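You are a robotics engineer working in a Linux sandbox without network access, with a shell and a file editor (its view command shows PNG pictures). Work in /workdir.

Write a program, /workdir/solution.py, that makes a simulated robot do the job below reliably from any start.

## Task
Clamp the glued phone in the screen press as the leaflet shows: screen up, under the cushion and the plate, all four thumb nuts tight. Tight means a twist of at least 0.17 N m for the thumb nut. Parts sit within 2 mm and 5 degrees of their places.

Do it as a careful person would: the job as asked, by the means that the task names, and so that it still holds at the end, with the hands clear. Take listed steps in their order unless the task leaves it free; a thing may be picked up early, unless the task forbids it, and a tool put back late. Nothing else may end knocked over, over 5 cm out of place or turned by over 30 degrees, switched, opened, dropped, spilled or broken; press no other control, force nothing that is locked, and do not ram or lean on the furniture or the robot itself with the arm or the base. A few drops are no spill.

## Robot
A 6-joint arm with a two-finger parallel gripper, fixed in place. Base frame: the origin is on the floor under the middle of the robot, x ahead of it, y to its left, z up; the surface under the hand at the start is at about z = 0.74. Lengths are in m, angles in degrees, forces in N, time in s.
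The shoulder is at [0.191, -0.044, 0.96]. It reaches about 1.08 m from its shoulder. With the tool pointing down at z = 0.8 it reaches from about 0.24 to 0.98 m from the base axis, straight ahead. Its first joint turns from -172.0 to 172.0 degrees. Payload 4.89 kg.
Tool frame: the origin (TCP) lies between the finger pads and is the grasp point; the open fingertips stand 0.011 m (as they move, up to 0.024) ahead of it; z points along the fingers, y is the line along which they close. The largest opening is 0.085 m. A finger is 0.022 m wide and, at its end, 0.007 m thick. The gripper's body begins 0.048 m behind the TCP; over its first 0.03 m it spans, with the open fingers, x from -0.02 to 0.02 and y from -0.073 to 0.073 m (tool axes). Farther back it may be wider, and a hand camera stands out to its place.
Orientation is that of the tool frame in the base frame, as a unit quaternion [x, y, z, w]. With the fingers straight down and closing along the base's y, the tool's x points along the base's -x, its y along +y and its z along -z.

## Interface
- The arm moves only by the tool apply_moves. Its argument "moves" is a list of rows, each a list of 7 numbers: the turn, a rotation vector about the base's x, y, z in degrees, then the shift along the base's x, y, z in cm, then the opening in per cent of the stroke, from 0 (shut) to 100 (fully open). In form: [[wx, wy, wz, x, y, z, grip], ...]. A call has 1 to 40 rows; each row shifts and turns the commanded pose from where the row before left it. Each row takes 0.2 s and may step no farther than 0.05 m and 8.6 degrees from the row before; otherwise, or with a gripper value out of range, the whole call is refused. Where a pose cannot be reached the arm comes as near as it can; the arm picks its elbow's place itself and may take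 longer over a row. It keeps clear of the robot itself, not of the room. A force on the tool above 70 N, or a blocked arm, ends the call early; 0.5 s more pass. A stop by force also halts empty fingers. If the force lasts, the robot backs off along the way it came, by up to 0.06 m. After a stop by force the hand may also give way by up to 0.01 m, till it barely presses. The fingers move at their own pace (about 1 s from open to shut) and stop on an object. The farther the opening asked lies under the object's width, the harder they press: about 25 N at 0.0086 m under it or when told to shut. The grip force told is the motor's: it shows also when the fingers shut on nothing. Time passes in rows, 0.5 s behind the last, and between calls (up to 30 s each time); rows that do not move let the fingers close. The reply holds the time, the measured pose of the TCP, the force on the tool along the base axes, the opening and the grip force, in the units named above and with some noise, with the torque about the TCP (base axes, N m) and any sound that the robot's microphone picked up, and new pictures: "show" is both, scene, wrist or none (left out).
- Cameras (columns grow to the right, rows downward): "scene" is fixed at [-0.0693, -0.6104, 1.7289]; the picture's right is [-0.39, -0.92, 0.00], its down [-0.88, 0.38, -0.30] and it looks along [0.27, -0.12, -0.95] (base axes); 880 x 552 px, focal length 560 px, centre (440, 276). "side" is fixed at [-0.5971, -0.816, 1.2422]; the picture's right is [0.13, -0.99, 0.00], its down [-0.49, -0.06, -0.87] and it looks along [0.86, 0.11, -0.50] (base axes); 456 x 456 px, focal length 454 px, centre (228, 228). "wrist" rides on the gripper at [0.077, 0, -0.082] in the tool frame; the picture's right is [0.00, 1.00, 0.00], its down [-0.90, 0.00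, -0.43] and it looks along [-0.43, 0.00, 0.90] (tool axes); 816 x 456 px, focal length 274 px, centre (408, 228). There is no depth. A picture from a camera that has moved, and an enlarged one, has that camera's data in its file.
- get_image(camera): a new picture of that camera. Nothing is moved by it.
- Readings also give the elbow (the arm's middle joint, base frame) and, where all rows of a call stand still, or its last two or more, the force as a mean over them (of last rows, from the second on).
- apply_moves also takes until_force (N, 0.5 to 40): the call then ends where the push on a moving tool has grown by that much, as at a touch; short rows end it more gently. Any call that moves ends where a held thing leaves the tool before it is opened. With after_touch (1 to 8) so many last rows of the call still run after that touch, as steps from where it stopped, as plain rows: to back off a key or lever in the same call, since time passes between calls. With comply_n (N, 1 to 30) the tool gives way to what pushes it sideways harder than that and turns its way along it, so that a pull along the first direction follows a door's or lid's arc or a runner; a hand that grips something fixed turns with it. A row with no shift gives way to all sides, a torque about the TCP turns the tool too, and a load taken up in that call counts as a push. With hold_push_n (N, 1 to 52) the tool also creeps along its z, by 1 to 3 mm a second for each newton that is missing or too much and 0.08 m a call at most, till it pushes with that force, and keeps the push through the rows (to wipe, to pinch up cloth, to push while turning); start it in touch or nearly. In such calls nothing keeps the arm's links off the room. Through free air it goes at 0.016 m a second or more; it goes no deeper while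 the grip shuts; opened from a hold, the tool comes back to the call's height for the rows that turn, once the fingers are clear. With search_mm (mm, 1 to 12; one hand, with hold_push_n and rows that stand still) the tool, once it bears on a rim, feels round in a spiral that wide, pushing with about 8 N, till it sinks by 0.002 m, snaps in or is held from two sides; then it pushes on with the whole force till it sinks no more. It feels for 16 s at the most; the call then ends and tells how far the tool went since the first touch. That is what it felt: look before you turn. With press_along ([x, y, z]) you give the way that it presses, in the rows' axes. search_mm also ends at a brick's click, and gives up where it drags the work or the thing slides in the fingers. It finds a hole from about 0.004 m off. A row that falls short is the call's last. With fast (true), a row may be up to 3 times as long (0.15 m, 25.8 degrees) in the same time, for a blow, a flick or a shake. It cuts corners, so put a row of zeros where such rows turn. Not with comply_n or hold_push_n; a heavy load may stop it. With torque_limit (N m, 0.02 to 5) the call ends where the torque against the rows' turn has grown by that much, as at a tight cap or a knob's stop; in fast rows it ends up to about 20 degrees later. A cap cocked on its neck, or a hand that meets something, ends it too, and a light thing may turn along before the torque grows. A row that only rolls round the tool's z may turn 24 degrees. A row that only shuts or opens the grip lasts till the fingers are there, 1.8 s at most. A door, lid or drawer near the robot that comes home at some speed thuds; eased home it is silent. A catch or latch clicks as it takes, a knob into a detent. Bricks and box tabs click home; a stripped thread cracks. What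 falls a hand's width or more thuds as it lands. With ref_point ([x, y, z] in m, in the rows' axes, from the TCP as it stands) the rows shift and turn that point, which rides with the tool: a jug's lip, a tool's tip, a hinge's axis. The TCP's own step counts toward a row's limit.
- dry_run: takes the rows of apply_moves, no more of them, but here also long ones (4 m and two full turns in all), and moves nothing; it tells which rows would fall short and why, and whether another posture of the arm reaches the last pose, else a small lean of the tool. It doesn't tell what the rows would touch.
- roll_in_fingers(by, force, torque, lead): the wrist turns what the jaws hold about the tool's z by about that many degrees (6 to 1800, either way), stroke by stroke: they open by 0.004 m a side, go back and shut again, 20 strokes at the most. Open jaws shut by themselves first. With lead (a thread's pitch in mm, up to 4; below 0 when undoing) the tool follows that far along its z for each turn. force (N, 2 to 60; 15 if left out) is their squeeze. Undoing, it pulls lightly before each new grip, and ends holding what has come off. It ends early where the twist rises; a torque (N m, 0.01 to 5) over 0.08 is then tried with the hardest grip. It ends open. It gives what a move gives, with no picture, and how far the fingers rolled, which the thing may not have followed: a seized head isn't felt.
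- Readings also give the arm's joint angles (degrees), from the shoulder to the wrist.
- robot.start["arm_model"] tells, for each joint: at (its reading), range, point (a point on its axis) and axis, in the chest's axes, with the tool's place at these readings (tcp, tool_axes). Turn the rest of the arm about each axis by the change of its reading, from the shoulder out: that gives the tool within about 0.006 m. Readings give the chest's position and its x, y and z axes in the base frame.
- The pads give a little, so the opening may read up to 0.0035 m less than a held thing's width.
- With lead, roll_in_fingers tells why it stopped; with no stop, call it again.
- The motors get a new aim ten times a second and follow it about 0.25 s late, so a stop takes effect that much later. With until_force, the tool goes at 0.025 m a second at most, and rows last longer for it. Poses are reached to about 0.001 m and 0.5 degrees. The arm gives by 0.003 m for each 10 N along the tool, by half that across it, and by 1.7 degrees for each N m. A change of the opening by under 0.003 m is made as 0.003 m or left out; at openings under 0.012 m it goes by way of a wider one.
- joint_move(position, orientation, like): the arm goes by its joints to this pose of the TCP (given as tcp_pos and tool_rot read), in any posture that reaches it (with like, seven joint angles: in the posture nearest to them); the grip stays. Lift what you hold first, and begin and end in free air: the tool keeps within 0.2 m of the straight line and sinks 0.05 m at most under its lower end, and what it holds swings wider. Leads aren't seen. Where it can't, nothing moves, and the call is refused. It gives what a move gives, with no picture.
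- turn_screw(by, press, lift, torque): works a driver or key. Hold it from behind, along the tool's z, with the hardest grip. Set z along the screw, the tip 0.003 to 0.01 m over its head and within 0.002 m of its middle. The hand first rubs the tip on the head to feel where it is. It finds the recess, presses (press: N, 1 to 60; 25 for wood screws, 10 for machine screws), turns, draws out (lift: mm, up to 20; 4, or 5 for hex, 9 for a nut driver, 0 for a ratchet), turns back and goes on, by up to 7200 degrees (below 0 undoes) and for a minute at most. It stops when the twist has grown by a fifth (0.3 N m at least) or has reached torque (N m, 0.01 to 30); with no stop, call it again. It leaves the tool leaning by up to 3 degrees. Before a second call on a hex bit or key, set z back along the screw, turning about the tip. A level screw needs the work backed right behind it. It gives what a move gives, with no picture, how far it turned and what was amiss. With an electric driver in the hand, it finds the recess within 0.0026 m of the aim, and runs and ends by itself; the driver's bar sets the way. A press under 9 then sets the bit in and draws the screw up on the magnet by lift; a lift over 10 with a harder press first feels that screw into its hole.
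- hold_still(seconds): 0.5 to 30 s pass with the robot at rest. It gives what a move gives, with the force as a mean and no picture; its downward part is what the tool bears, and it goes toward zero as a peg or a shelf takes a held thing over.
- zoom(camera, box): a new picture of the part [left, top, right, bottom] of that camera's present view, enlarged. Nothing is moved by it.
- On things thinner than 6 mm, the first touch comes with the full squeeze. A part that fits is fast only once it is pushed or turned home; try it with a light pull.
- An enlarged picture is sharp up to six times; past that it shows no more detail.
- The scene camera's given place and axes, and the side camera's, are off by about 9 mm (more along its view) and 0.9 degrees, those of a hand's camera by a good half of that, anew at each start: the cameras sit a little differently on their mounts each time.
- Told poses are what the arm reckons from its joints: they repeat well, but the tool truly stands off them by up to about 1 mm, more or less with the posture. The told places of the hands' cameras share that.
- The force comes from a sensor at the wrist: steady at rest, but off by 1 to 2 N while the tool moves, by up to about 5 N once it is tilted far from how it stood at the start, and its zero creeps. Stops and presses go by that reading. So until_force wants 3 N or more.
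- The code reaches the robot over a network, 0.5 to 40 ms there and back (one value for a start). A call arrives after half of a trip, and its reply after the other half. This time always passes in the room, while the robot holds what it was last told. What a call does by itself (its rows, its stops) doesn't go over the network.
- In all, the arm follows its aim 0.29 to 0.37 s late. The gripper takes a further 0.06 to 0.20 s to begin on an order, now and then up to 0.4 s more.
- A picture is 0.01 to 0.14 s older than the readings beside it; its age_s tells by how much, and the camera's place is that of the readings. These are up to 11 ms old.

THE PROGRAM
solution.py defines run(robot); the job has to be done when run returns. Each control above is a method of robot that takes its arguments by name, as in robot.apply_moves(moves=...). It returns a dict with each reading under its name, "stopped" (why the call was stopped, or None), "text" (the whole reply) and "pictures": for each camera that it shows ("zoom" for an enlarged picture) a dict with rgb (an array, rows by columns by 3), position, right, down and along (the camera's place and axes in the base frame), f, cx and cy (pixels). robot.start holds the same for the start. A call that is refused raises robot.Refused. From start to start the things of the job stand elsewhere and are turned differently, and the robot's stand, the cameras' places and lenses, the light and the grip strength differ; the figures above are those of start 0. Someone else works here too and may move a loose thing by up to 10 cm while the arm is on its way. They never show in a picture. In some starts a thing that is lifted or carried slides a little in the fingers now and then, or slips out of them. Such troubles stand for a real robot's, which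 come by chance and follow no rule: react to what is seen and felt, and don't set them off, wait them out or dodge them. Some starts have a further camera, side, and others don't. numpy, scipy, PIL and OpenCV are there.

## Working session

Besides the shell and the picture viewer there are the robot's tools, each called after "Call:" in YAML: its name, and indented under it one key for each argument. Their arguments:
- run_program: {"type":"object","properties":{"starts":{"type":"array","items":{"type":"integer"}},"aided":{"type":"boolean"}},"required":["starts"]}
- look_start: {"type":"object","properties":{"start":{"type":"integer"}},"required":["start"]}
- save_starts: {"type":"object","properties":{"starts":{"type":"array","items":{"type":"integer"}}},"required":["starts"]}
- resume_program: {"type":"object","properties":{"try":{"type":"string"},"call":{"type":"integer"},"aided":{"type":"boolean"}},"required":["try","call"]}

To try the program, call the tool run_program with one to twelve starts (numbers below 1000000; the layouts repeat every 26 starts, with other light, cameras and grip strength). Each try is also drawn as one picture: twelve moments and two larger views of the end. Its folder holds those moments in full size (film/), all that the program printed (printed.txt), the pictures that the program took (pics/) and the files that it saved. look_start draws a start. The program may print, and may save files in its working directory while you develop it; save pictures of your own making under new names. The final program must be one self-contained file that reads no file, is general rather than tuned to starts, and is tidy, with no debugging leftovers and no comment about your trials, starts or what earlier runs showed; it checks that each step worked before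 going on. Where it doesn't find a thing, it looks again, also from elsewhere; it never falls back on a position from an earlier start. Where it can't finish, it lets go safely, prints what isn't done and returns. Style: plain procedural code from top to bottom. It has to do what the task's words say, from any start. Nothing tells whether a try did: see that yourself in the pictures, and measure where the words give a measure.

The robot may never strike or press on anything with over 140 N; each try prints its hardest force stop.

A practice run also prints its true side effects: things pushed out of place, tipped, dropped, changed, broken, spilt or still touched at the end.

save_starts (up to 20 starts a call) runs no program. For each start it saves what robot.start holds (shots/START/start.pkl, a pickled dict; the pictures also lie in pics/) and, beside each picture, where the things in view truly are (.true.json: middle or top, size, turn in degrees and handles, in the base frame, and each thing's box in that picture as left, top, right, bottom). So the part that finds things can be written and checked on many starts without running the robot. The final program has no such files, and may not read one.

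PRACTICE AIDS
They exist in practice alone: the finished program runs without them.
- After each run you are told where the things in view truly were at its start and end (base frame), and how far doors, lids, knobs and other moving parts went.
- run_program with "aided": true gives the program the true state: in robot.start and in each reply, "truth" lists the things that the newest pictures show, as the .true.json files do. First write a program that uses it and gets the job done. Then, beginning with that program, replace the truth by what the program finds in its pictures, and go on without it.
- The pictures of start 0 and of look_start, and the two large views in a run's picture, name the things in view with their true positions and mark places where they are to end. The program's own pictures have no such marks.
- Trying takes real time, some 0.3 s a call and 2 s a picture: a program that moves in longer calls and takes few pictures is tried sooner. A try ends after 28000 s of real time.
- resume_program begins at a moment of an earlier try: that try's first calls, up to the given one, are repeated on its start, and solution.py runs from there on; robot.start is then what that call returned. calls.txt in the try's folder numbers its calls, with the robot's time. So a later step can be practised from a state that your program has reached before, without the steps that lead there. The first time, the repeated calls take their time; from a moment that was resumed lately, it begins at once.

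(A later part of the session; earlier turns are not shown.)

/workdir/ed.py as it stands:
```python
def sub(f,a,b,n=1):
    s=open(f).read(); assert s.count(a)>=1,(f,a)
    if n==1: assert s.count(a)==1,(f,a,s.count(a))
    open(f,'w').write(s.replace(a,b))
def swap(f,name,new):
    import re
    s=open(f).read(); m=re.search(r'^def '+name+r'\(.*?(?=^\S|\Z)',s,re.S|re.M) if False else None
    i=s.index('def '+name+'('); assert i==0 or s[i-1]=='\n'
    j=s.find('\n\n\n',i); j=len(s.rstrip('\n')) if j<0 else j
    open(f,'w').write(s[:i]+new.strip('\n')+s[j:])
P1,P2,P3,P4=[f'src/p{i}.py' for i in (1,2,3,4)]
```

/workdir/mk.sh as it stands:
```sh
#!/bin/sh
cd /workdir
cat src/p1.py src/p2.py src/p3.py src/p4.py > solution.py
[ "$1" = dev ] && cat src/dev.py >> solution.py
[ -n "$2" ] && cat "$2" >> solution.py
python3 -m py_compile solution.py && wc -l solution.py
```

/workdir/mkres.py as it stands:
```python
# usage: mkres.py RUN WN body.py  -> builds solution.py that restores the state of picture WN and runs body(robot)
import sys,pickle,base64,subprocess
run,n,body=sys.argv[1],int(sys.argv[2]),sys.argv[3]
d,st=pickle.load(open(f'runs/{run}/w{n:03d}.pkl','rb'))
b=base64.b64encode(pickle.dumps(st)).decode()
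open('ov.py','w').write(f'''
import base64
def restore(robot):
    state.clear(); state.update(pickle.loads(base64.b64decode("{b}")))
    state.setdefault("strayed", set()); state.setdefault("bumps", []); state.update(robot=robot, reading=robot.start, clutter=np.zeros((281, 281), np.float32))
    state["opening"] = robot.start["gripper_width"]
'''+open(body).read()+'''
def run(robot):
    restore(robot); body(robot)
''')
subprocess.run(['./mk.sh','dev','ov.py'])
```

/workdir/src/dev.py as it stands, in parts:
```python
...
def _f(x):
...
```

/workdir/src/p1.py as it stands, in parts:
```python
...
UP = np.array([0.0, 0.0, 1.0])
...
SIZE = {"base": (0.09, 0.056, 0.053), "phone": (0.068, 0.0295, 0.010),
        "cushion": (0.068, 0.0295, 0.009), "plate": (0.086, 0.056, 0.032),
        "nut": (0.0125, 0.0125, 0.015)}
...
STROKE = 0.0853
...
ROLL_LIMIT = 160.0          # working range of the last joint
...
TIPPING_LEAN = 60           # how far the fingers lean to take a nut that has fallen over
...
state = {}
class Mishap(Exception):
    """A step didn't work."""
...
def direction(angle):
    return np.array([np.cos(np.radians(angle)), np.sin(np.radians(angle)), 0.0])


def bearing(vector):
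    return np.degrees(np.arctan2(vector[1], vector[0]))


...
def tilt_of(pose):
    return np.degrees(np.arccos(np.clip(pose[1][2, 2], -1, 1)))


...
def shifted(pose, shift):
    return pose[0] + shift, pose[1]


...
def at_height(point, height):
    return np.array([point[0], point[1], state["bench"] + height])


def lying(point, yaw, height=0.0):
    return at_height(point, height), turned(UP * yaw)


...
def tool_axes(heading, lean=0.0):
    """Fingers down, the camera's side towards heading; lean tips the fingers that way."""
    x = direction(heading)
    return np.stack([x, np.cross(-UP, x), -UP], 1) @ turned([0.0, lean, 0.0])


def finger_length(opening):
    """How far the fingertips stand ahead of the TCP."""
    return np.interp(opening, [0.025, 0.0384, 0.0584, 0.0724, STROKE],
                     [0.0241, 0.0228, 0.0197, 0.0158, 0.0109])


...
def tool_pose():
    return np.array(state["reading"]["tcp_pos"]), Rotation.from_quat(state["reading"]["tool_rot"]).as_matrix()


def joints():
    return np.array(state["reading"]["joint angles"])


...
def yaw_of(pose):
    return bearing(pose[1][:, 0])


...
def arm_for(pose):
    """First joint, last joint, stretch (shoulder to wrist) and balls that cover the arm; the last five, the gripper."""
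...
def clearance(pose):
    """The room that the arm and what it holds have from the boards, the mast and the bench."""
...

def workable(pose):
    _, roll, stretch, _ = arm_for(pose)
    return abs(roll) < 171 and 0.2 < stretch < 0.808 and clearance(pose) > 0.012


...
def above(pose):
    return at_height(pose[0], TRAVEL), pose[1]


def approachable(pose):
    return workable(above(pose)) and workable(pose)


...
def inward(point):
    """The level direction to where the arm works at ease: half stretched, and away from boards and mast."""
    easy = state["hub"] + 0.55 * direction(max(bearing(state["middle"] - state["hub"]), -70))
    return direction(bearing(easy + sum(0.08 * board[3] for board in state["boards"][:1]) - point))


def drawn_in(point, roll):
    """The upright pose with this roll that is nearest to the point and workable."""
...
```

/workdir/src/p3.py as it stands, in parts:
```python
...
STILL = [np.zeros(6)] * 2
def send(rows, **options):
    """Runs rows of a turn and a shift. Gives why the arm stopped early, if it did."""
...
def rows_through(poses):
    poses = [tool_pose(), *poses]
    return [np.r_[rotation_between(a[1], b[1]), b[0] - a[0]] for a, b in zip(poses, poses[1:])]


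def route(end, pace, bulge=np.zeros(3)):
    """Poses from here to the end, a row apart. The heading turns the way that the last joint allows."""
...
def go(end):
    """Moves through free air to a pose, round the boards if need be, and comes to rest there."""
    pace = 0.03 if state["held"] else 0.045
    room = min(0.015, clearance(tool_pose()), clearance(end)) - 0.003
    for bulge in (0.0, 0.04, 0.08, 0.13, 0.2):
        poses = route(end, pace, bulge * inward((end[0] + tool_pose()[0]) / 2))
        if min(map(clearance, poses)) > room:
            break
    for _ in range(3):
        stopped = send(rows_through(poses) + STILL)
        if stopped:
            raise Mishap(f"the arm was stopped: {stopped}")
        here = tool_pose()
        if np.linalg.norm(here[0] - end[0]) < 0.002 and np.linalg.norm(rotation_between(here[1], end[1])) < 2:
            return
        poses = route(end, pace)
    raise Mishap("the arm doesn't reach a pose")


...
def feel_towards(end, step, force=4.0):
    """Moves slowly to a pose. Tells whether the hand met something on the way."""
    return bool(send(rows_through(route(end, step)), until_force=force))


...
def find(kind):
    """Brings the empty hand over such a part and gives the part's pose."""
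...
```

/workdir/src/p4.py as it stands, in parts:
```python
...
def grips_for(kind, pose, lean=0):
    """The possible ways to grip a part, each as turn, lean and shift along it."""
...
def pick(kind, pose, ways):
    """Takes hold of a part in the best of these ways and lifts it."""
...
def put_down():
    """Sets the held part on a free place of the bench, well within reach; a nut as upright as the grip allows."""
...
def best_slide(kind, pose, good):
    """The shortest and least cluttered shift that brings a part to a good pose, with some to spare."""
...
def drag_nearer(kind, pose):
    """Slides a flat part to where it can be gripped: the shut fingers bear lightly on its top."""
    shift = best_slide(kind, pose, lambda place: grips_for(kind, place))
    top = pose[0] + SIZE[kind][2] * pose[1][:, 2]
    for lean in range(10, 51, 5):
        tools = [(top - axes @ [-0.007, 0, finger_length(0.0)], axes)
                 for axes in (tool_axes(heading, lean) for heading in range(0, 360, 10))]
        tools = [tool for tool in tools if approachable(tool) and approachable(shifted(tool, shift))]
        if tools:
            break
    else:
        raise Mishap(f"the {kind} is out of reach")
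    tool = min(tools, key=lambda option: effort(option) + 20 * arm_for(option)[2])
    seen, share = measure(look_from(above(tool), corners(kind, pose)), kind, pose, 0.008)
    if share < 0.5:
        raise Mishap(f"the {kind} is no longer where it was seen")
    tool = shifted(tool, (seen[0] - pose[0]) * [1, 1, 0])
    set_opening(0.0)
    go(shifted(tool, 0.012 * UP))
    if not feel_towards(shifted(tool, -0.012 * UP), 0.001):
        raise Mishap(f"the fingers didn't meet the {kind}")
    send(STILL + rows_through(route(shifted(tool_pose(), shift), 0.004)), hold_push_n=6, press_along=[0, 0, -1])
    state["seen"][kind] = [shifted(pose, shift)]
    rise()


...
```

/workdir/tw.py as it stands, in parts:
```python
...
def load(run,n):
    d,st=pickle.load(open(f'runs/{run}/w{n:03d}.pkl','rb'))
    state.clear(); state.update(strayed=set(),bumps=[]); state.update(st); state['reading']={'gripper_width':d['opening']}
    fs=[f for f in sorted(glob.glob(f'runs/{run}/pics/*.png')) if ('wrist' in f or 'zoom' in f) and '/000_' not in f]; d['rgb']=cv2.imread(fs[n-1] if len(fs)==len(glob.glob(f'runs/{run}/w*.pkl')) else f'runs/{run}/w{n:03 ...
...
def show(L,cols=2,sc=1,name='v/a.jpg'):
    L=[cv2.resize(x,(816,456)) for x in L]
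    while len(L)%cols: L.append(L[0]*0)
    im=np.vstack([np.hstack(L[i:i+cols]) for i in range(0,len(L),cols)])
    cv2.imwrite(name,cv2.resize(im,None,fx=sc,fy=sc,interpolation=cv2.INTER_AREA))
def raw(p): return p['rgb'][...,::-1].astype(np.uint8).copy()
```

```bash
cd /workdir && grep -v -E "^ *[0-9.]* *(fit|sightings|go )" runs/023_start24/log.txt | sed -n '/DROP phone/,$p' | grep -E "pick|drag|send|spot" | cut -c1-190 | head -36; echo; grep -E "spot |pick |drag_nearer |send.*w 0.0[0-9]" runs/023_start23/log.txt | tail -24 | cut -c1-170; grep "spot " runs/023_start15/log.txt | head -4
```

```text
   73.7      spot pic12 phone (0.1897,-0.8204,0.7399 y-142.8 t0.0) -> (0.1946,-0.8232,0.7481 y44.8 t11.9)
   73.7    pick phone (0.1946,-0.8232,0.7481 y44.8 t11.9) [[0 0 0] [0 0 0.012] [0 0 -0.012] [180 0 0] [180 0 0.012] [180 0 -0.012]]
   81.7      send 11 {'until_force': 4.0} (0.2083,-0.8201,0.7808 y44.7 t16.1) F [-1.5, 0.4, 1.0] w 0.0732 stopped in row 8: the force on the tool changed by as much as was aske
   81.7      !! pick Mishap('the fingers met something beside the phone')
   98.2      spot pic16 phone (0.5917,-0.3831,0.7399 y135.0 t0.0) -> None
  118.6      spot pic17 phone (0.1927,-0.8241,0.7399 y45.0 t0.0) -> (0.1949,-0.8233,0.7473 y44.7 t12.7)
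  118.6    pick phone (0.1949,-0.8233,0.7473 y44.7 t12.7) [[0 0 0] [0 0 -0.012] [180 0 0] [180 0 -0.012]]
  126.5      send 11 {'until_force': 4.0} (0.1916,-0.8366,0.7809 y44.8 t16.3) F [-1.6, 0.1, -0.3] w 0.0732 stopped in row 8: the force on the tool changed by as much as was aske
  126.5      !! pick Mishap('the fingers met something beside the phone')
  139.2      spot pic22 phone (0.1949,-0.8233,0.7473 y44.7 t12.7) -> (0.1937,-0.8243,0.7501 y45.0 t16.4)
  139.2    pick phone (0.1937,-0.8243,0.7501 y45.0 t16.4) [[0 0 0] [180 0 0]]
  147.2      send 11 {'until_force': 4.0} (0.2000,-0.8298,0.7810 y-135.3 t16.6) F [-1.6, 0.3, 1.7] w 0.0732 stopped in row 8: the force on the tool changed by as much as was aske
  147.2      !! pick Mishap('the fingers met something beside the phone')
  158.5      spot pic26 phone (0.1937,-0.8243,0.7501 y45.0 t16.4) -> (0.1949,-0.8234,0.7474 y44.7 t11.8)
  158.5    drag_nearer phone (0.1949,-0.8234,0.7474 y44.7 t11.8)
  171.9      send 25 {'until_force': 4.0} (0.1971,-0.8271,0.7843 y-70.1 t9.9) F [0.6, -0.6, 0.7] w 0.0 stopped in row 14: the force on the tool changed by as much as was ask
  174.7      send 11 {'hold_push_n': 6, 'press_along': [0, 0, -1]} (0.2209,-0.8031,0.7844 y-69.9 t10.3) F [-0.7, -4.1, 4.5] w 0.0 
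  180.1      spot pic28 phone (0.2188,-0.7978,0.7474 y44.7 t11.8) -> (0.1945,-0.8231,0.7488 y44.8 t15.1)
  180.1    drag_nearer phone (0.1945,-0.8231,0.7488 y44.8 t15.1)
  193.7      send 25 {'until_force': 4.0} (0.1979,-0.8266,0.7843 y-70.4 t10.2) F [0.3, -0.4, 0.6] w 0.0 stopped in row 16: the force on the tool changed by as much as was ask
  196.5      send 11 {'hold_push_n': 6, 'press_along': [0, 0, -1]} (0.2212,-0.8035,0.7842 y-70.4 t10.3) F [-0.8, -4.4, 6.5] w 0.0 
  201.9      spot pic30 phone (0.2184,-0.7975,0.7488 y44.8 t15.1) -> (0.1950,-0.8227,0.7489 y44.8 t16.3)
  201.9    drag_nearer phone (0.1950,-0.8227,0.7489 y44.8 t16.3)
  215.1      send 24 {'until_force': 4.0} (0.1985,-0.8272,0.7841 y-70.1 t9.9) F [-0.1, -0.5, 1.2] w 0.0 stopped in row 14: the force on the tool changed by as much as was ask
  217.9      send 11 {'hold_push_n': 6, 'press_along': [0, 0, -1]} (0.2214,-0.8035,0.7839 y-70.1 t10.3) F [-1.1, -3.7, 6.7] w 0.0 
  223.3      spot pic32 phone (0.2188,-0.7971,0.7489 y44.8 t16.3) -> (0.1952,-0.8226,0.7488 y44.7 t15.6)
  223.3    drag_nearer phone (0.1952,-0.8226,0.7488 y44.7 t15.6)
  236.7      send 25 {'until_force': 4.0} (0.1983,-0.8263,0.7845 y-70.1 t9.9) F [0.3, -0.7, 1.2] w 0.0 stopped in row 14: the force on the tool changed by as much as was ask
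  239.5      send 11 {'hold_push_n': 6, 'press_along': [0, 0, -1]} (0.2209,-0.8035,0.7844 y-70.1 t10.3) F [-1.7, -3.9, 6.0] w 0.0 
  244.9      spot pic34 phone (0.2190,-0.7970,0.7488 y44.7 t15.6) -> (0.1956,-0.8221,0.7491 y45.0 t16.5)
  244.9    drag_nearer phone (0.1956,-0.8221,0.7491 y45.0 t16.5)
  258.4      send 24 {'until_force': 4.0} (0.1987,-0.8265,0.7843 y-69.9 t10.0) F [0.5, -0.8, 1.2] w 0.0 stopped in row 15: the force on the tool changed by as much as was ask
  261.2      send 11 {'hold_push_n': 6, 'press_along': [0, 0, -1]} (0.2210,-0.8023,0.7844 y-69.8 t10.3) F [-1.3, -4.7, 7.2] w 0.0 
  266.6      spot pic36 phone (0.2194,-0.7964,0.7491 y45.0 t16.5) -> (0.1960,-0.8220,0.7490 y44.9 t16.1)
  266.6    drag_nearer phone (0.1960,-0.8220,0.7490 y44.9 t16.1)
  280.2      send 25 {'until_force': 4.0} (0.1987,-0.8263,0.7843 y-70.2 t10.1) F [0.5, -0.7, 1.2] w 0.0 stopped in row 16: the force on the tool changed by as much as was ask

  296.7      spot pic42 cushion (0.6156,-0.4589,0.7578 y43.3 t36.8) -> (0.6143,-0.4572,0.7594 y42.1 t36.8)
  296.7    pick cushion (0.6143,-0.4572,0.7594 y42.1 t36.8) [[0 0 0] [0 0 0.012] [0 0 -0.012] [180 0 0] [180 0 0.012] [180 0 -0.012]]
  304.8      send 11 {'until_force': 4.0} (0.6253,-0.4695,0.7806 y-137.8 t36.8) F [-0.4, -1.4, 0.9] w 0.072 
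  307.3      !! pick Mishap("the fingers didn't close on the cushion")
  341.4      spot pic47 cushion (0.6231,-0.4610,0.7402 y40.0 t0.0) -> (0.6148,-0.4581,0.7579 y41.6 t36.6)
  341.4    pick cushion (0.6148,-0.4581,0.7579 y41.6 t36.6) [[0 0 0] [0 0 0.012] [0 0 -0.012] [180 0 0] [180 0 0.012] [180 0 -0.012]]
  350.8      send 11 {'until_force': 4.0} (0.6245,-0.4698,0.7780 y41.3 t36.4) F [-0.2, -1.2, 0.5] w 0.072 
  353.2      !! pick Mishap("the fingers didn't close on the cushion")
  365.8      spot pic51 cushion (0.6148,-0.4581,0.7579 y41.6 t36.6) -> (0.6149,-0.4580,0.7579 y41.6 t36.6)
  365.8    pick cushion (0.6149,-0.4580,0.7579 y41.6 t36.6) [[0 0 0] [0 0 0.012] [0 0 -0.012] [180 0 0] [180 0 0.012] [180 0 -0.012]]
  373.8      send 10 {'until_force': 4.0} (0.6251,-0.4711,0.7786 y-138.4 t36.5) F [-0.4, -0.9, 0.5] w 0.0723 
  376.4      !! pick Mishap("the fingers didn't close on the cushion")
  392.9      spot pic56 cushion (0.6149,-0.4580,0.7579 y41.6 t36.6) -> (0.6148,-0.4584,0.7578 y41.6 t36.6)
  392.9    pick cushion (0.6148,-0.4584,0.7578 y41.6 t36.6) [[0 0 0] [0 0 0.012] [0 0 -0.012] [180 0 0] [180 0 0.012] [180 0 -0.012]]
  400.8      send 10 {'until_force': 4.0} (0.6254,-0.4701,0.7788 y41.5 t36.4) F [-0.5, -1.4, 1.0] w 0.072 
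  402.8      !! pick Mishap("the fingers didn't close on the cushion")
  431.6      spot pic60 cushion (0.6231,-0.4610,0.7402 y40.0 t0.0) -> (0.6147,-0.4584,0.7581 y41.5 t36.5)
  431.6    pick cushion (0.6147,-0.4584,0.7581 y41.5 t36.5) [[0 0 0] [0 0 0.012] [0 0 -0.012] [180 0 0] [180 0 0.012] [180 0 -0.012]]
  439.0      send 10 {'until_force': 4.0} (0.6254,-0.4701,0.7797 y41.9 t36.6) F [-0.5, -1.1, 0.8] w 0.0717 
  441.3      !! pick Mishap("the fingers didn't close on the cushion")
  457.6      spot pic65 cushion (0.6147,-0.4584,0.7581 y41.5 t36.5) -> (0.6145,-0.4579,0.7574 y41.6 t36.5)
  457.6    pick cushion (0.6145,-0.4579,0.7574 y41.6 t36.5) [[0 0 0] [0 0 0.012] [0 0 -0.012] [180 0 0] [180 0 0.012] [180 0 -0.012]]
  465.5      send 10 {'until_force': 4.0} (0.6246,-0.4696,0.7791 y-138.8 t36.9) F [-0.8, -1.1, 0.3] w 0.072 
  468.0      !! pick Mishap("the fingers didn't close on the cushion")
   18.8      spot pic1 base (0.4627,0.4028,0.7400 y5.0 t0.0) -> (0.4623,0.3897,0.7500 y3.2 t0.1)
   51.1      spot pic6 phone (0.5927,0.2388,0.7400 y145.0 t0.0) -> (0.5933,0.2229,0.7401 y145.3 t0.0)
   79.9      spot pic12 phone (0.4584,0.3281,0.7401 y2.9 t0.0) -> None
```

```bash
cd /workdir && python3 -c "
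exec(open('tw.py').read())
show([raw(load('023_start%d'%s,n)) for s,n in ((1,12),(15,12),(24,12),(24,13),(23,42),(23,43))])
"; grep -n "" runs/023_start1/calls.txt | sed -n 52,70p | cut -c1-260
```

```text
52:52 104.4 s zoom
53:53 106.5 s apply_moves
54:54 108.0 s apply_moves
55:55 111.7 s apply_moves
56:56 120.4 s apply_moves
57:57 127.3 s apply_moves
58:58 128.6 s apply_moves
59:59 133.3 s apply_moves
60:60 133.3 s get_image
61:61 139.4 s get_image
62:62 143.7 s apply_moves
63:63 144.6 s apply_moves
64:64 145.5 s apply_moves
65:65 146.3 s apply_moves
66:66 148.8 s apply_moves
67:67 148.9 s zoom
68:68 155.1 s apply_moves
69:69 155.1 s zoom
70:70 155.7 s get_image
```

View /workdir/v/a.jpg

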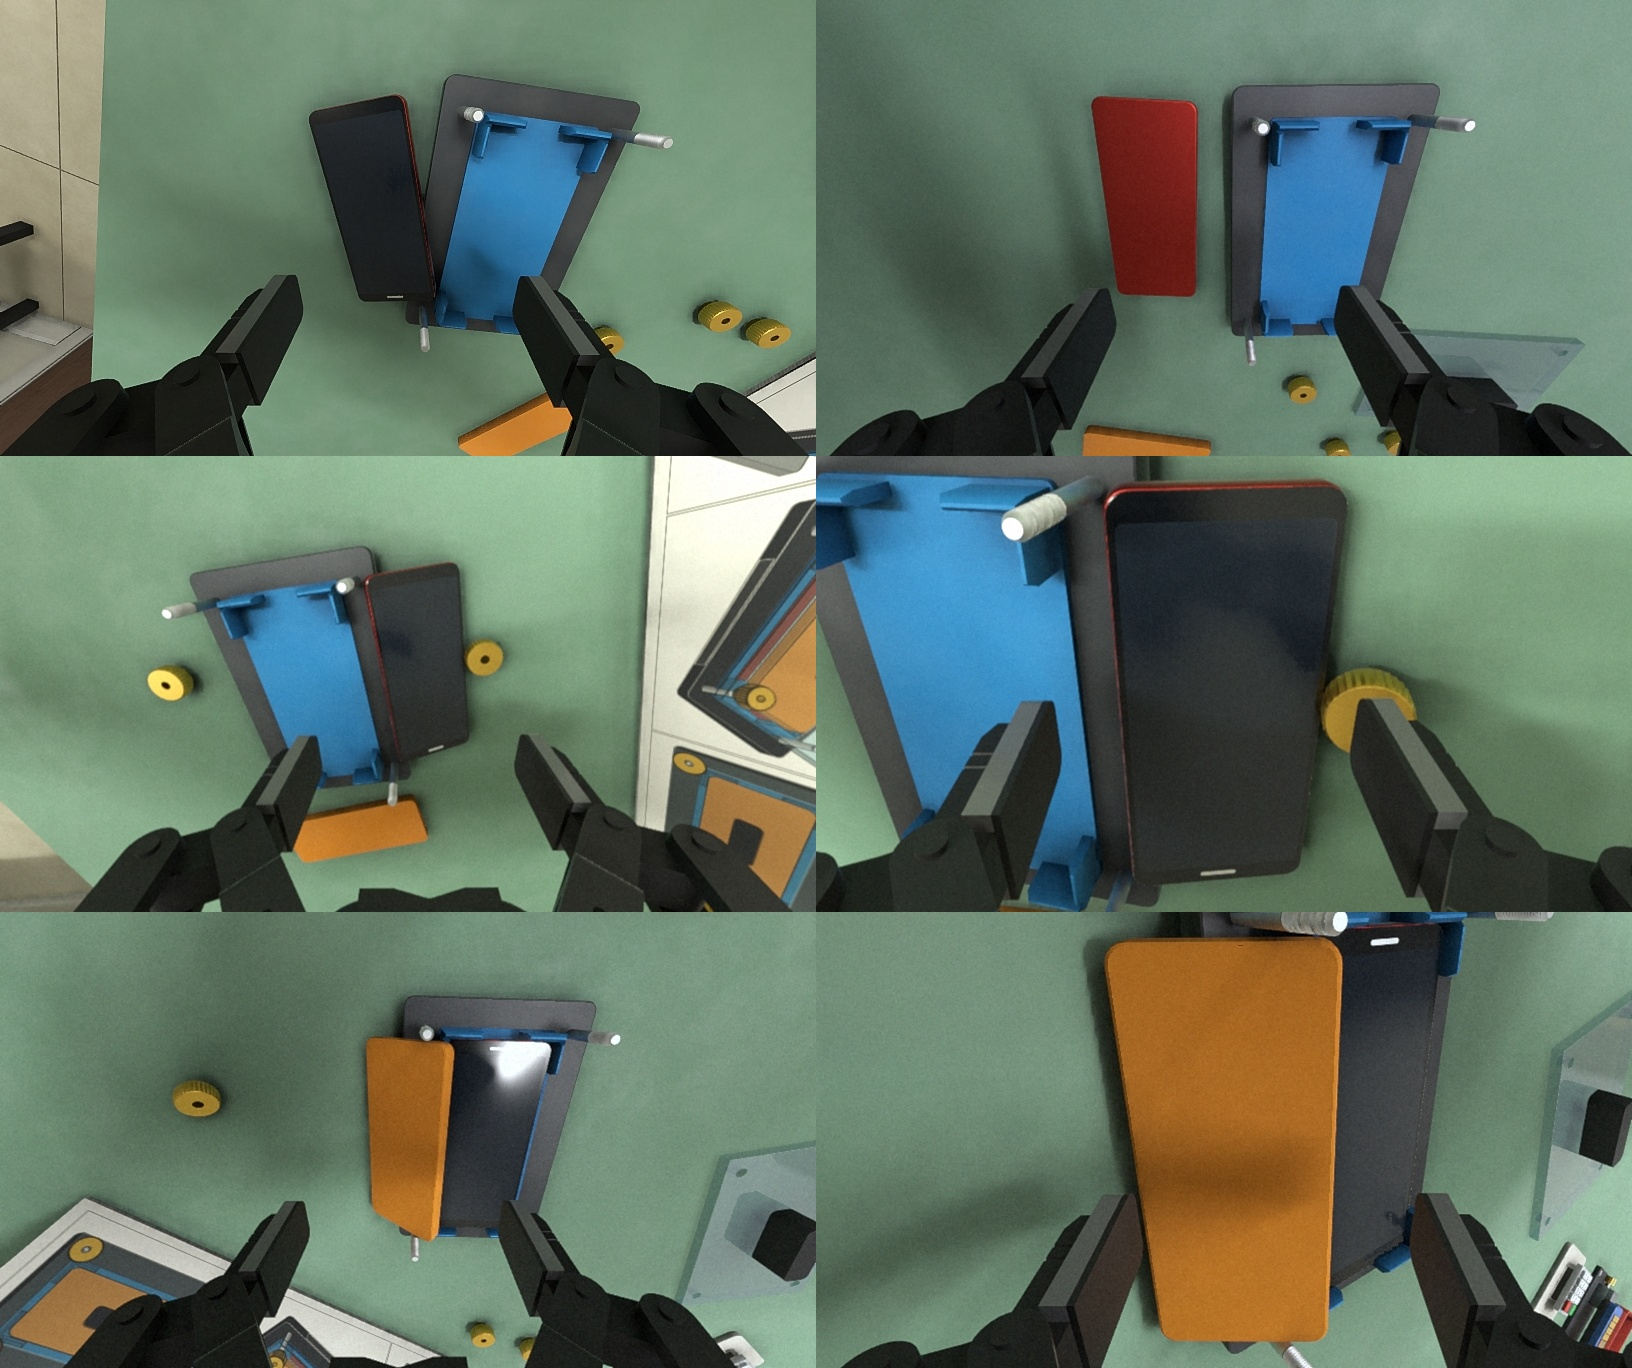

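```bash
cd /workdir && cat > e43.py <<'E'
exec(open('ed.py').read())
sub(P4,'''    shift = best_slide(kind, pose, lambda place: grips_for(kind, place))
''','''    shift = best_slide(kind, lying(pose[0], yaw_of(pose)), lambda place: grips_for(kind, place))
''')
swap(P4,'fetch','''
def push_off(kind, pose):
    """Pushes a part that leans on the press off it, with one of the open fingers behind its high edge."""
    uphill = pose[1][:, 1] * np.sign(pose[1][2, 1])
    way = direction(bearing(-uphill))
    point = at_height(pose[0] + SIZE[kind][1] * uphill + (STROKE / 2 - 0.005) * way, 0.012 + finger_length(STROKE))
    tools = [(point, tool_axes(bearing(way) + turn)) for turn in (90, -90)]
    tools = [tool for tool in tools if approachable(tool) and approachable(shifted(tool, 0.04 * way))]
    if tools:
        tool = min(tools, key=effort)
        go(above(tool))
        feel_towards(tool, 0.003)
        send([np.r_[0, 0, 0, 0.002 * UP]])
        feel_towards(shifted(tool_pose(), 0.04 * way), 0.003, 9.0)
        state["seen"][kind].insert(0, lying(pose[0] + 0.02 * way, yaw_of(pose)))


def move_nut(pose):
    """Sets a nut down in the open. One that has fallen over is taken with the fingers leaning far
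    forward and set down with them leaning back, which turns it a quarter of the way round."""
    for lean in [TIPPING_LEAN] * int(tilt_of(pose) > 45) + [*range(0, 46, 5)]:
        ways = grips_for("nut", pose, lean)
        if ways:
            pick("nut", pose, ways)
            return put_down()
    raise Mishap("the nut is out of reach")


def fetch(kind):
    """Finds a part and picks it up. If need be, it is first brought nearer, into the open or upright."""
    for tries in range(8):
        pose = find(kind)
        ways = grips_for(kind, pose) if tilt_of(pose) < 45 else []
        leans = kind in ("phone", "cushion") and abs(pose[1][2, 1]) > 0.1
        if leans and tries % 2 == 0 and (not ways or tilt_of(pose) > 33):
            push_off(kind, pose)
        elif ways:
            return pick(kind, pose, ways)
        elif kind == "nut":
            move_nut(pose)
        else:
            drag_nearer(kind, pose)
    raise Mishap(f"the {kind} can't be gripped")
''')
E
python3 e43.py; cat > b31.py <<'E'
def body(robot):
    print(_f(tool_pose()), joints())
    end = drawn_in(at_height(tool_pose()[0], 0.2), np.clip(joints()[6], -ROLL_LIMIT, ROLL_LIMIT))
    print(_f(end), arm_for(end)[:3], clearance(end))
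    rows = rows_through(route(end, 0.045))
    print(robot.dry_run(moves=[[*map(float, r[:3]), *map(float, 100*r[3:]), 100] for r in rows])["text"][:900])
    send(rows + STILL); print(_f(tool_pose()), joints(), state["reading"]["text"][:500], state["reading"]["elbow"], arm_for(tool_pose())[3][3])
E
python3 mkres.py 023_start1 14 b31.py
```

```text
1665 solution.py
```

Call:
resume_program:
  try: "023_start1"
  call: 61

```text
start 1: the program ran to its end; ended at 141 s after 2 calls; force stops 0; side effects: none; picture: runs/024_start1/film.png
truly, at the start (base frame, m): press base middle [0.111, -0.688, 0.767], turned 65.0 degrees; glued phone middle [-0.06, -0.835, 0.745], turned -102.0 degrees; press cushion middle [0.095, -0.94, 0.744], turned -154.0 degrees; press plate middle [0.221, -0.475, 0.756], turned 173.0 degrees; thumb nut middle [0.181, -0.821, 0.747], turned 16.0 degrees; thumb nut middle [0.341, -0.713, 0.747], turned -130.0 degrees; thumb nut middle [0.27, -0.819, 0.747], turned 62.0 degrees; thumb nut middle [0.312, -0.852, 0.747], turned 48.0 degrees
truly, at the end (base frame, m): press base middle [0.111, -0.688, 0.767], turned 65.0 degrees; glued phone middle [0.036, -0.649, 0.754], turned -98.0 degrees; press cushion middle [0.095, -0.94, 0.744], turned -154.0 degrees; press plate middle [0.221, -0.475, 0.756], turned 173.0 degrees; thumb nut middle [0.181, -0.821, 0.747], turned 16.0 degrees; thumb nut middle [0.341, -0.713, 0.747], turned -130.0 degrees; thumb nut middle [0.27, -0.819, 0.747], turned 62.0 degrees; thumb nut middle [0.312, -0.852, 0.747], turned 48.0 degrees
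(-0.2220,-0.7483,0.8477 y81.6 t0.3) [-120.2   49.9    0.    61.6  111.2   90.2  -21.8]
(0.0159,-0.5824,0.9427 y94.2 t0.0) (np.float64(-107.59333718004372), np.float64(-21.799999999999997), np.float64(0.5196810339611749)) 0.012689049328276011
would fall short: row 2, 3, 4, 5, 6, 7 (row 2: the arm would meet the robot's body; short by 0.034 m and 1.0 degrees; another posture of the arm reaches the last pose)
(-0.1804,-0.7198,0.8641 y83.8 t0.1) [-118.6   43.2    0.    71.5  114.6   90.2  -22.4] time_s: 140.6
tcp_pos: [-0.1804, -0.7198, 0.8641]
tool_rot: [0.744, 0.668, 0.0, -0.001]
contact_force: [-0.8, 0.1, 0.3]
torque: [-0.02, -0.11, -0.01]
gripper_width: 0.0851
gripper_force: 0.0
joint angles: [-118.6, 43.2, 0.0, 71.5, 114.6, 90.2, -22.4]
elbow: [-0.073, -0.2589, 1.27]
out of reach, approached as far as the arm can: row 2 (row 2: the arm would meet the robot's body; short by 0.034 m and 1.0 degrees)
joints allow a turn about the tool's z of: [190.0, -150.0]
chest position: [0.0, -0.0 [-0.073, -0.2589, 1.27] (array([-0.07929272, -0.25542691,  1.26968601]), 0.07)
```

```bash
cd /workdir && cat > e44.py <<'E'
exec(open('ed.py').read())
sub(P3,'''    """Moves through free air to a pose, round the boards if need be, and comes to rest there."""
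    pace = 0.03 if state["held"] else 0.045
    room = min(0.015, clearance(tool_pose()), clearance(end)) - 0.003
    for bulge in (0.0, 0.04, 0.08, 0.13, 0.2):
        poses = route(end, pace, bulge * inward((end[0] + tool_pose()[0]) / 2))
        if min(map(clearance, poses)) > room:
            break
''','''    """Moves through free air to a pose, round the boards and the mast if need be, and comes to rest there."""
    pace, middle = 0.03 if state["held"] else 0.045, (end[0] + tool_pose()[0]) / 2
    room = min(0.015, clearance(tool_pose()), clearance(end)) - 0.003
    routes = [route(end, pace, size * way) for size in (0.0, 0.04, 0.08, 0.13, 0.2)
              for way in (inward(middle), direction(bearing(middle - state["hub"])))]
    poses = max(routes, key=lambda way: min(room, *map(leeway, way)))
''')
sub(P1,'''def workable(pose):
''','''def leeway(pose):
    """The clearance, or what is left of the arm's reach if that is less."""
    return min(clearance(pose), 0.82 - arm_for(pose)[2])


def workable(pose):
''')
E
python3 e44.py; cat > t30.py <<'E'
exec(open('tw.py').read())
pic=load('023_start1',14); tool=pic['tool']
state['reading']={'tcp_pos':tool[0],'tool_rot':Rotation.from_matrix(tool[1]).as_quat(),'joint angles':[-120.2,49.9,0,61.6,111.2,90.2,-21.8],'gripper_width':.085}
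end=drawn_in(at_height(tool[0],.2),-21.8); middle=(end[0]+tool[0])/2
t=time.time()
for size in (0,.04,.08,.13,.2):
    print(size,[round(min(map(leeway,route(end,.045,size*w))),4) for w in (inward(middle),direction(bearing(middle-state['hub'])))])
print(time.time()-t)
E
python3 t30.py
```

```text
0 [np.float64(-0.0333), np.float64(-0.0333)]
0.04 [np.float64(-0.0339), np.float64(-0.0255)]
0.08 [np.float64(-0.0329), np.float64(-0.0204)]
0.13 [np.float64(-0.032), np.float64(-0.0168)]
0.2 [np.float64(-0.0312), np.float64(-0.0134)]
0.08727693557739258
```

```bash
cd /workdir && ls && cat mk.sh && wc -l src/*.py && cat src/p1.py
```

```text
__pycache__
an1.py
b30.py
b31.py
ba.py
ba2.py
ba3.pkl
ba3.py
ba4.py
bench1.py
cs.py
devlib.py
e1.py
e2.py
e3.py
e30.py
e31.py
e32.py
e33.py
e4.py
e40.py
e41.py
e42.py
e43.py
e44.py
e5.py
ed.py
mk.sh
mkres.py
o1.txt
o2.txt
ov.py
pics
q6.pkl
r2.py
rect.py
runs
shots
solution.py
src
src_bak_1745
src_bak_1850
src_bak_2000
start0
stress.py
stress2.py
survey.py
survey.txt
survey2.py
t1.py
t10.py
t11.py
t12.py
t13.py
t14.py
t15.py
t16.py
t17.py
t18.py
t19.py
t2.py
t20.py
t21.py
t22.py
t23.py
t24.py
t25.py
t26.py
t27.py
t28.py
t29.py
t3.py
t30.py
t4.py
t5.py
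t6.py
t7.py
t8.py
t9.py
tl.sh
tw.py
v
x1.py
x2.py
x3.py
x4.py
x5.py
x6.py
xlib.py
#!/bin/sh
cd /workdir
cat src/p1.py src/p2.py src/p3.py src/p4.py > solution.py
[ "$1" = dev ] && cat src/dev.py >> solution.py
[ -n "$2" ] && cat "$2" >> solution.py
python3 -m py_compile solution.py && wc -l solution.py
   56 src/dev.py
  294 src/p1.py
  407 src/p2.py
  326 src/p3.py
  570 src/p4.py
 1653 total
"""Clamp the glued phone in the screen press.

Phone, cushion and plate go into the press in the leaflet's order. The four
thumb nuts are then run down their studs and tightened crosswise.

Lengths are in metres and angles in degrees. A pose is a pair (position, axes);
a part's position is the middle of its underside, its x axis its long side.
"""
import cv2
import numpy as np
from scipy.ndimage import gaussian_filter1d, map_coordinates
from scipy.spatial.transform import Rotation

# ------------------------------------------------------------------ the parts

UP = np.array([0.0, 0.0, 1.0])
STUDS = [(0.0724, 0.0442), (-0.0724, -0.0442), (0.0724, -0.0442), (-0.0724, 0.0442)]
STUD_TOP = 0.053
PITCH = 0.001
FLAT = 30.0                 # a nut's rim has twelve flats
# Half length, half width and height.
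SIZE = {"base": (0.09, 0.056, 0.053), "phone": (0.068, 0.0295, 0.010),
        "cushion": (0.068, 0.0295, 0.009), "plate": (0.086, 0.056, 0.032),
        "nut": (0.0125, 0.0125, 0.015)}
# Height of each part's underside over the bench, once it is in the press.
SEAT = {"phone": 0.0168, "cushion": 0.0268, "plate": 0.0358, "nut": 0.0438}
NUT_ON_TIP = 0.0495
RIM = 0.010                 # from the end of a nut's collar to the middle of its rim
# Width between the pads, and the fingertips' height over the part's underside.
GRIP_WIDTH = {"phone": 0.059, "cushion": 0.058, "plate": 0.018, "nut": 0.025}
GRIP_HEIGHT = {"phone": 0.0012, "cushion": 0.0012, "plate": 0.011, "nut": 0.0035}
# The leaflets stand on boards that lean backwards.
BOARD_LENGTH, BOARD_LEAN = 0.306, 30.0

SNUG, TIGHT = 0.07, 0.18    # N m; the job asks for 0.17 at least

# ------------------------------------------------------------------ the robot

STROKE = 0.0853
UPPER_ARM, FOREARM, WRIST_SIDE, WRIST_LINK, HAND = 0.425, 0.392, 0.134, 0.1, 0.242
ROLL_LIMIT = 160.0          # working range of the last joint
TRAVEL = 0.105              # the TCP's height over the bench between places
TIPPING_LEAN = 60           # how far the fingers lean to take a nut that has fallen over
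MAST = (-0.075, -0.174)     # the camera mast on the robot's stand
TUCKED = [-10.0, 0.0, 100.0, 90.0, 90.0]    # joints 2 to 6 with the hand drawn in and high

state = {}


class Mishap(Exception):
    """A step didn't work."""


# ------------------------------------------------------------------- geometry

def direction(angle):
    return np.array([np.cos(np.radians(angle)), np.sin(np.radians(angle)), 0.0])


def bearing(vector):
    return np.degrees(np.arctan2(vector[1], vector[0]))


def wrap(angle):
    return (angle + 180.0) % 360.0 - 180.0


def turned(vector):
    """The matrix of a rotation vector in degrees."""
    return Rotation.from_rotvec(vector, degrees=True).as_matrix()


def rotation_between(start, end):
    return Rotation.from_matrix(end @ start.T).as_rotvec(degrees=True)


def tipping(start, end):
    """The smallest rotation vector that takes one unit vector to another."""
    axis = np.cross(start, end)
    size = np.linalg.norm(axis)
    return axis / max(size, 1e-9) * np.degrees(np.arctan2(size, start @ end))


def tilt_of(pose):
    return np.degrees(np.arccos(np.clip(pose[1][2, 2], -1, 1)))


def on_rim(pose):
    return 45 < tilt_of(pose) < 135


def compose(outer, inner):
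    return outer[0] + outer[1] @ inner[0], outer[1] @ inner[1]


def invert(pose):
    return -pose[1].T @ pose[0], pose[1].T


def shifted(pose, shift):
    return pose[0] + shift, pose[1]


def nudged(pose, change):
    """The pose moved in its own axes by three lengths and three angles (radians)."""
    return compose(pose, (change[:3], Rotation.from_rotvec(change[3:6]).as_matrix()))


def at_height(point, height):
    return np.array([point[0], point[1], state["bench"] + height])


def lying(point, yaw, height=0.0):
    return at_height(point, height), turned(UP * yaw)


def rim_height(tilt):
    return np.interp(tilt, [0, 90, 180], [RIM, SIZE["nut"][0], SIZE["nut"][2] - RIM])


def tipped(pose, tilt):
    """A nut's pose after it is tipped back from this one: onto its rim at 90, onto its top at 180."""
    axes = pose[1] @ turned([0.0, -tilt, 0.0])
    return pose[0] + rim_height(tilt) * UP - RIM * axes[:, 2], axes


def apart(a, b):
    """Distance seen from above."""
    return np.hypot(a[0] - b[0], a[1] - b[1])


def tool_axes(heading, lean=0.0):
    """Fingers down, the camera's side towards heading; lean tips the fingers that way."""
    x = direction(heading)
    return np.stack([x, np.cross(-UP, x), -UP], 1) @ turned([0.0, lean, 0.0])


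def finger_length(opening):
    """How far the fingertips stand ahead of the TCP."""
    return np.interp(opening, [0.025, 0.0384, 0.0584, 0.0724, STROKE],
                     [0.0241, 0.0228, 0.0197, 0.0158, 0.0109])


def corners(kind, pose):
    x, y, z = SIZE[kind]
    return [pose[0] + pose[1] @ [i * x, j * y, k * z] for i in (-1, 1) for j in (-1, 1) for k in (0, 1)]


def tool_pose():
    return np.array(state["reading"]["tcp_pos"]), Rotation.from_quat(state["reading"]["tool_rot"]).as_matrix()


def joints():
    return np.array(state["reading"]["joint angles"])


def height_of(pose):
    return pose[0][2] - state["bench"]


def lift_of(kind, pose):
    """How far over the bench the part's lowest corner is."""
    return min(corner[2] for corner in corners(kind, pose)) - state["bench"]


def yaw_of(pose):
    return bearing(pose[1][:, 0])


def stud_place(index, height=0.0):
    return compose(state["base"], (np.array([*STUDS[index], height]), np.eye(3)))[0]


# -------------------------------------------------------- reach and clearance

def arm_for(pose):
    """First joint, last joint, stretch (shoulder to wrist) and balls that cover the arm; the last five, the gripper."""
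    position, axes = pose
    hub = state["hub"]
    wrist = position - HAND * axes[:, 2]
    swing = bearing(wrist - hub) - np.degrees(np.arcsin(min(1.0, WRIST_SIDE / apart(wrist, hub))))
    side = direction(swing + 90)
    link = np.cross(axes[:, 2], side)
    link /= np.linalg.norm(link)
    roll = np.degrees(np.arctan2(link @ axes[:, 1], -link @ axes[:, 0]))
    forearm_end = wrist - WRIST_LINK * link - WRIST_SIDE * side
    span = forearm_end - hub
    stretch = np.linalg.norm(span)
    along = min(UPPER_ARM, (stretch ** 2 + UPPER_ARM ** 2 - FOREARM ** 2) / (2 * stretch))
    elbow = hub + (along * span + np.sqrt(UPPER_ARM ** 2 - along ** 2) * np.cross(span, side)) / stretch
    balls = [(wrist, 0.062), (wrist - WRIST_LINK * link, 0.062), (forearm_end, 0.062), (elbow, 0.07)]
    balls += [(forearm_end + share * (elbow - forearm_end), 0.05) for share in (0.15, 0.3, 0.45, 0.6, 0.8)]
    for x, y, z, radius in ((0.077, 0, -0.082, 0.022), (0, 0, -0.16, 0.048), (0, 0, -0.09, 0.055),
                            (0, 0.055, -0.045, 0.022), (0, -0.055, -0.045, 0.022), (0, 0, 0, 0.02)):
        balls.append((position + axes @ [x, y, z], radius))
    return swing, roll, stretch, balls


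def board_distance(points):
    """Distance of points from the nearest leaflet board; what is under a board counts as in it."""
    nearest = np.full(len(points), 1.0)
    for foot, along, length, facing in state["boards"]:
        slope = UP * np.cos(np.radians(BOARD_LEAN)) - facing * np.sin(np.radians(BOARD_LEAN))
        normal = facing * np.cos(np.radians(BOARD_LEAN)) + UP * np.sin(np.radians(BOARD_LEAN))
        u, v, w = ((points - foot) @ axis for axis in (along, slope, normal))
        outside = [u - np.clip(u, 0, length), v - np.clip(v, 0, BOARD_LENGTH), np.maximum(w, 0)]
        nearest = np.minimum(nearest, np.linalg.norm(outside, axis=0))
    return nearest


def clearance(pose):
    """The room that the arm and what it holds have from the boards, the mast and the bench."""
    balls = arm_for(pose)[3]
    low = min(centre[2] - radius for centre, radius in balls[:-5]) - state["bench"] - 0.02
    if state["held"]:
        kind, grip = state["held"]
        balls += [(corner, 0.0) for corner in corners(kind, compose(pose, grip))]
    centres, radii = map(np.array, zip(*balls))
    return min(low, np.min(np.minimum(board_distance(centres), apart(centres.T, MAST) - 0.015) - radii))


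def leeway(pose):
    """The clearance, or what is left of the arm's reach if that is less."""
    return min(clearance(pose), 0.82 - arm_for(pose)[2])


def workable(pose):
    _, roll, stretch, _ = arm_for(pose)
    return abs(roll) < 171 and 0.2 < stretch < 0.808 and clearance(pose) > 0.012


def hand_points(pose, opening):
    """Points on the fingers, their knuckles, the gripper's body and the camera."""
    z, across, along, side = (part.ravel() for part in np.meshgrid(
        np.arange(finger_length(opening), -0.11, -0.008), [0, 0.5, 1], [-1, 0, 1], [-1, 1]))
    x = along * np.interp(z, [-0.08, -0.048, -0.015], [0.045, 0.02, 0.012])
    y = opening / 2 + across * np.interp(z, [-0.05, -0.02, 0.0, 0.024], [0.045, 0.026, 0.016, 0.008])
    camera = np.mgrid[0.06:0.101:0.01, -0.02:0.021:0.01, -0.1:-0.059:0.02].reshape(3, -1).T
    return pose[0] + np.vstack([np.stack([x, side * np.minimum(y, 0.073), z], 1), camera]) @ pose[1].T


def in_press(points):
    """Which points lie in the press as it is now built up, or very near it."""
    x, y, z = np.abs((points - state["base"][0]) @ state["base"][1]).T
    body, from_stud = (x < 0.094) & (y < 0.06), np.hypot(x - STUDS[0][0], y - STUDS[0][1])
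    if "plate" not in state["done"]:
        return body & (z < 0.034) | (from_stud < 0.009) & (z < 0.056)
    return body & (z < 0.045) | ((from_stud < 0.018) | (x < 0.033) & (y < 0.014)) & (z < 0.07)


def above(pose):
    return at_height(pose[0], TRAVEL), pose[1]


def approachable(pose):
    return workable(above(pose)) and workable(pose)


def with_roll(point, roll):
    """The upright tool pose at a point that has the last joint at this angle."""
    return point, tool_axes(arm_for((point, tool_axes(0)))[0] + 180 - roll)


def inward(point):
    """The level direction to where the arm works at ease: half stretched, and away from boards and mast."""
    easy = state["hub"] + 0.55 * direction(max(bearing(state["middle"] - state["hub"]), -70))
    return direction(bearing(easy + sum(0.08 * board[3] for board in state["boards"][:1]) - point))


def drawn_in(point, roll):
    """The upright pose with this roll that is nearest to the point and workable."""
    for back in np.arange(0, 0.4, 0.01):
        pose = with_roll(point + back * inward(point), roll)
        if workable(pose):
            return pose
    raise Mishap("a place is out of reach")


def effort(pose):
    """A cost for choosing among poses: little roll from here, much room from the boards."""
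    roll = abs(arm_for(pose)[1] - joints()[6])
    return roll / 360 + 40 * max(0.0, 0.04 - clearance(pose))


def pose_at(angles):
    """The tool's pose for these joint angles."""
    model, chest = state["robot"].start["arm_model"], state["chest"]
    pose = np.array(model["tcp"]), Rotation.from_matrix(np.array(model["tool_axes"]).T).as_matrix()
    for angle, at, point, axis in reversed(list(zip(angles, model["at"], model["point"], model["axis"]))):
        turn = turned(np.array(axis) * (angle - at))
        pose = compose((point - turn @ point, turn), pose)
    return compose(chest, pose)
```

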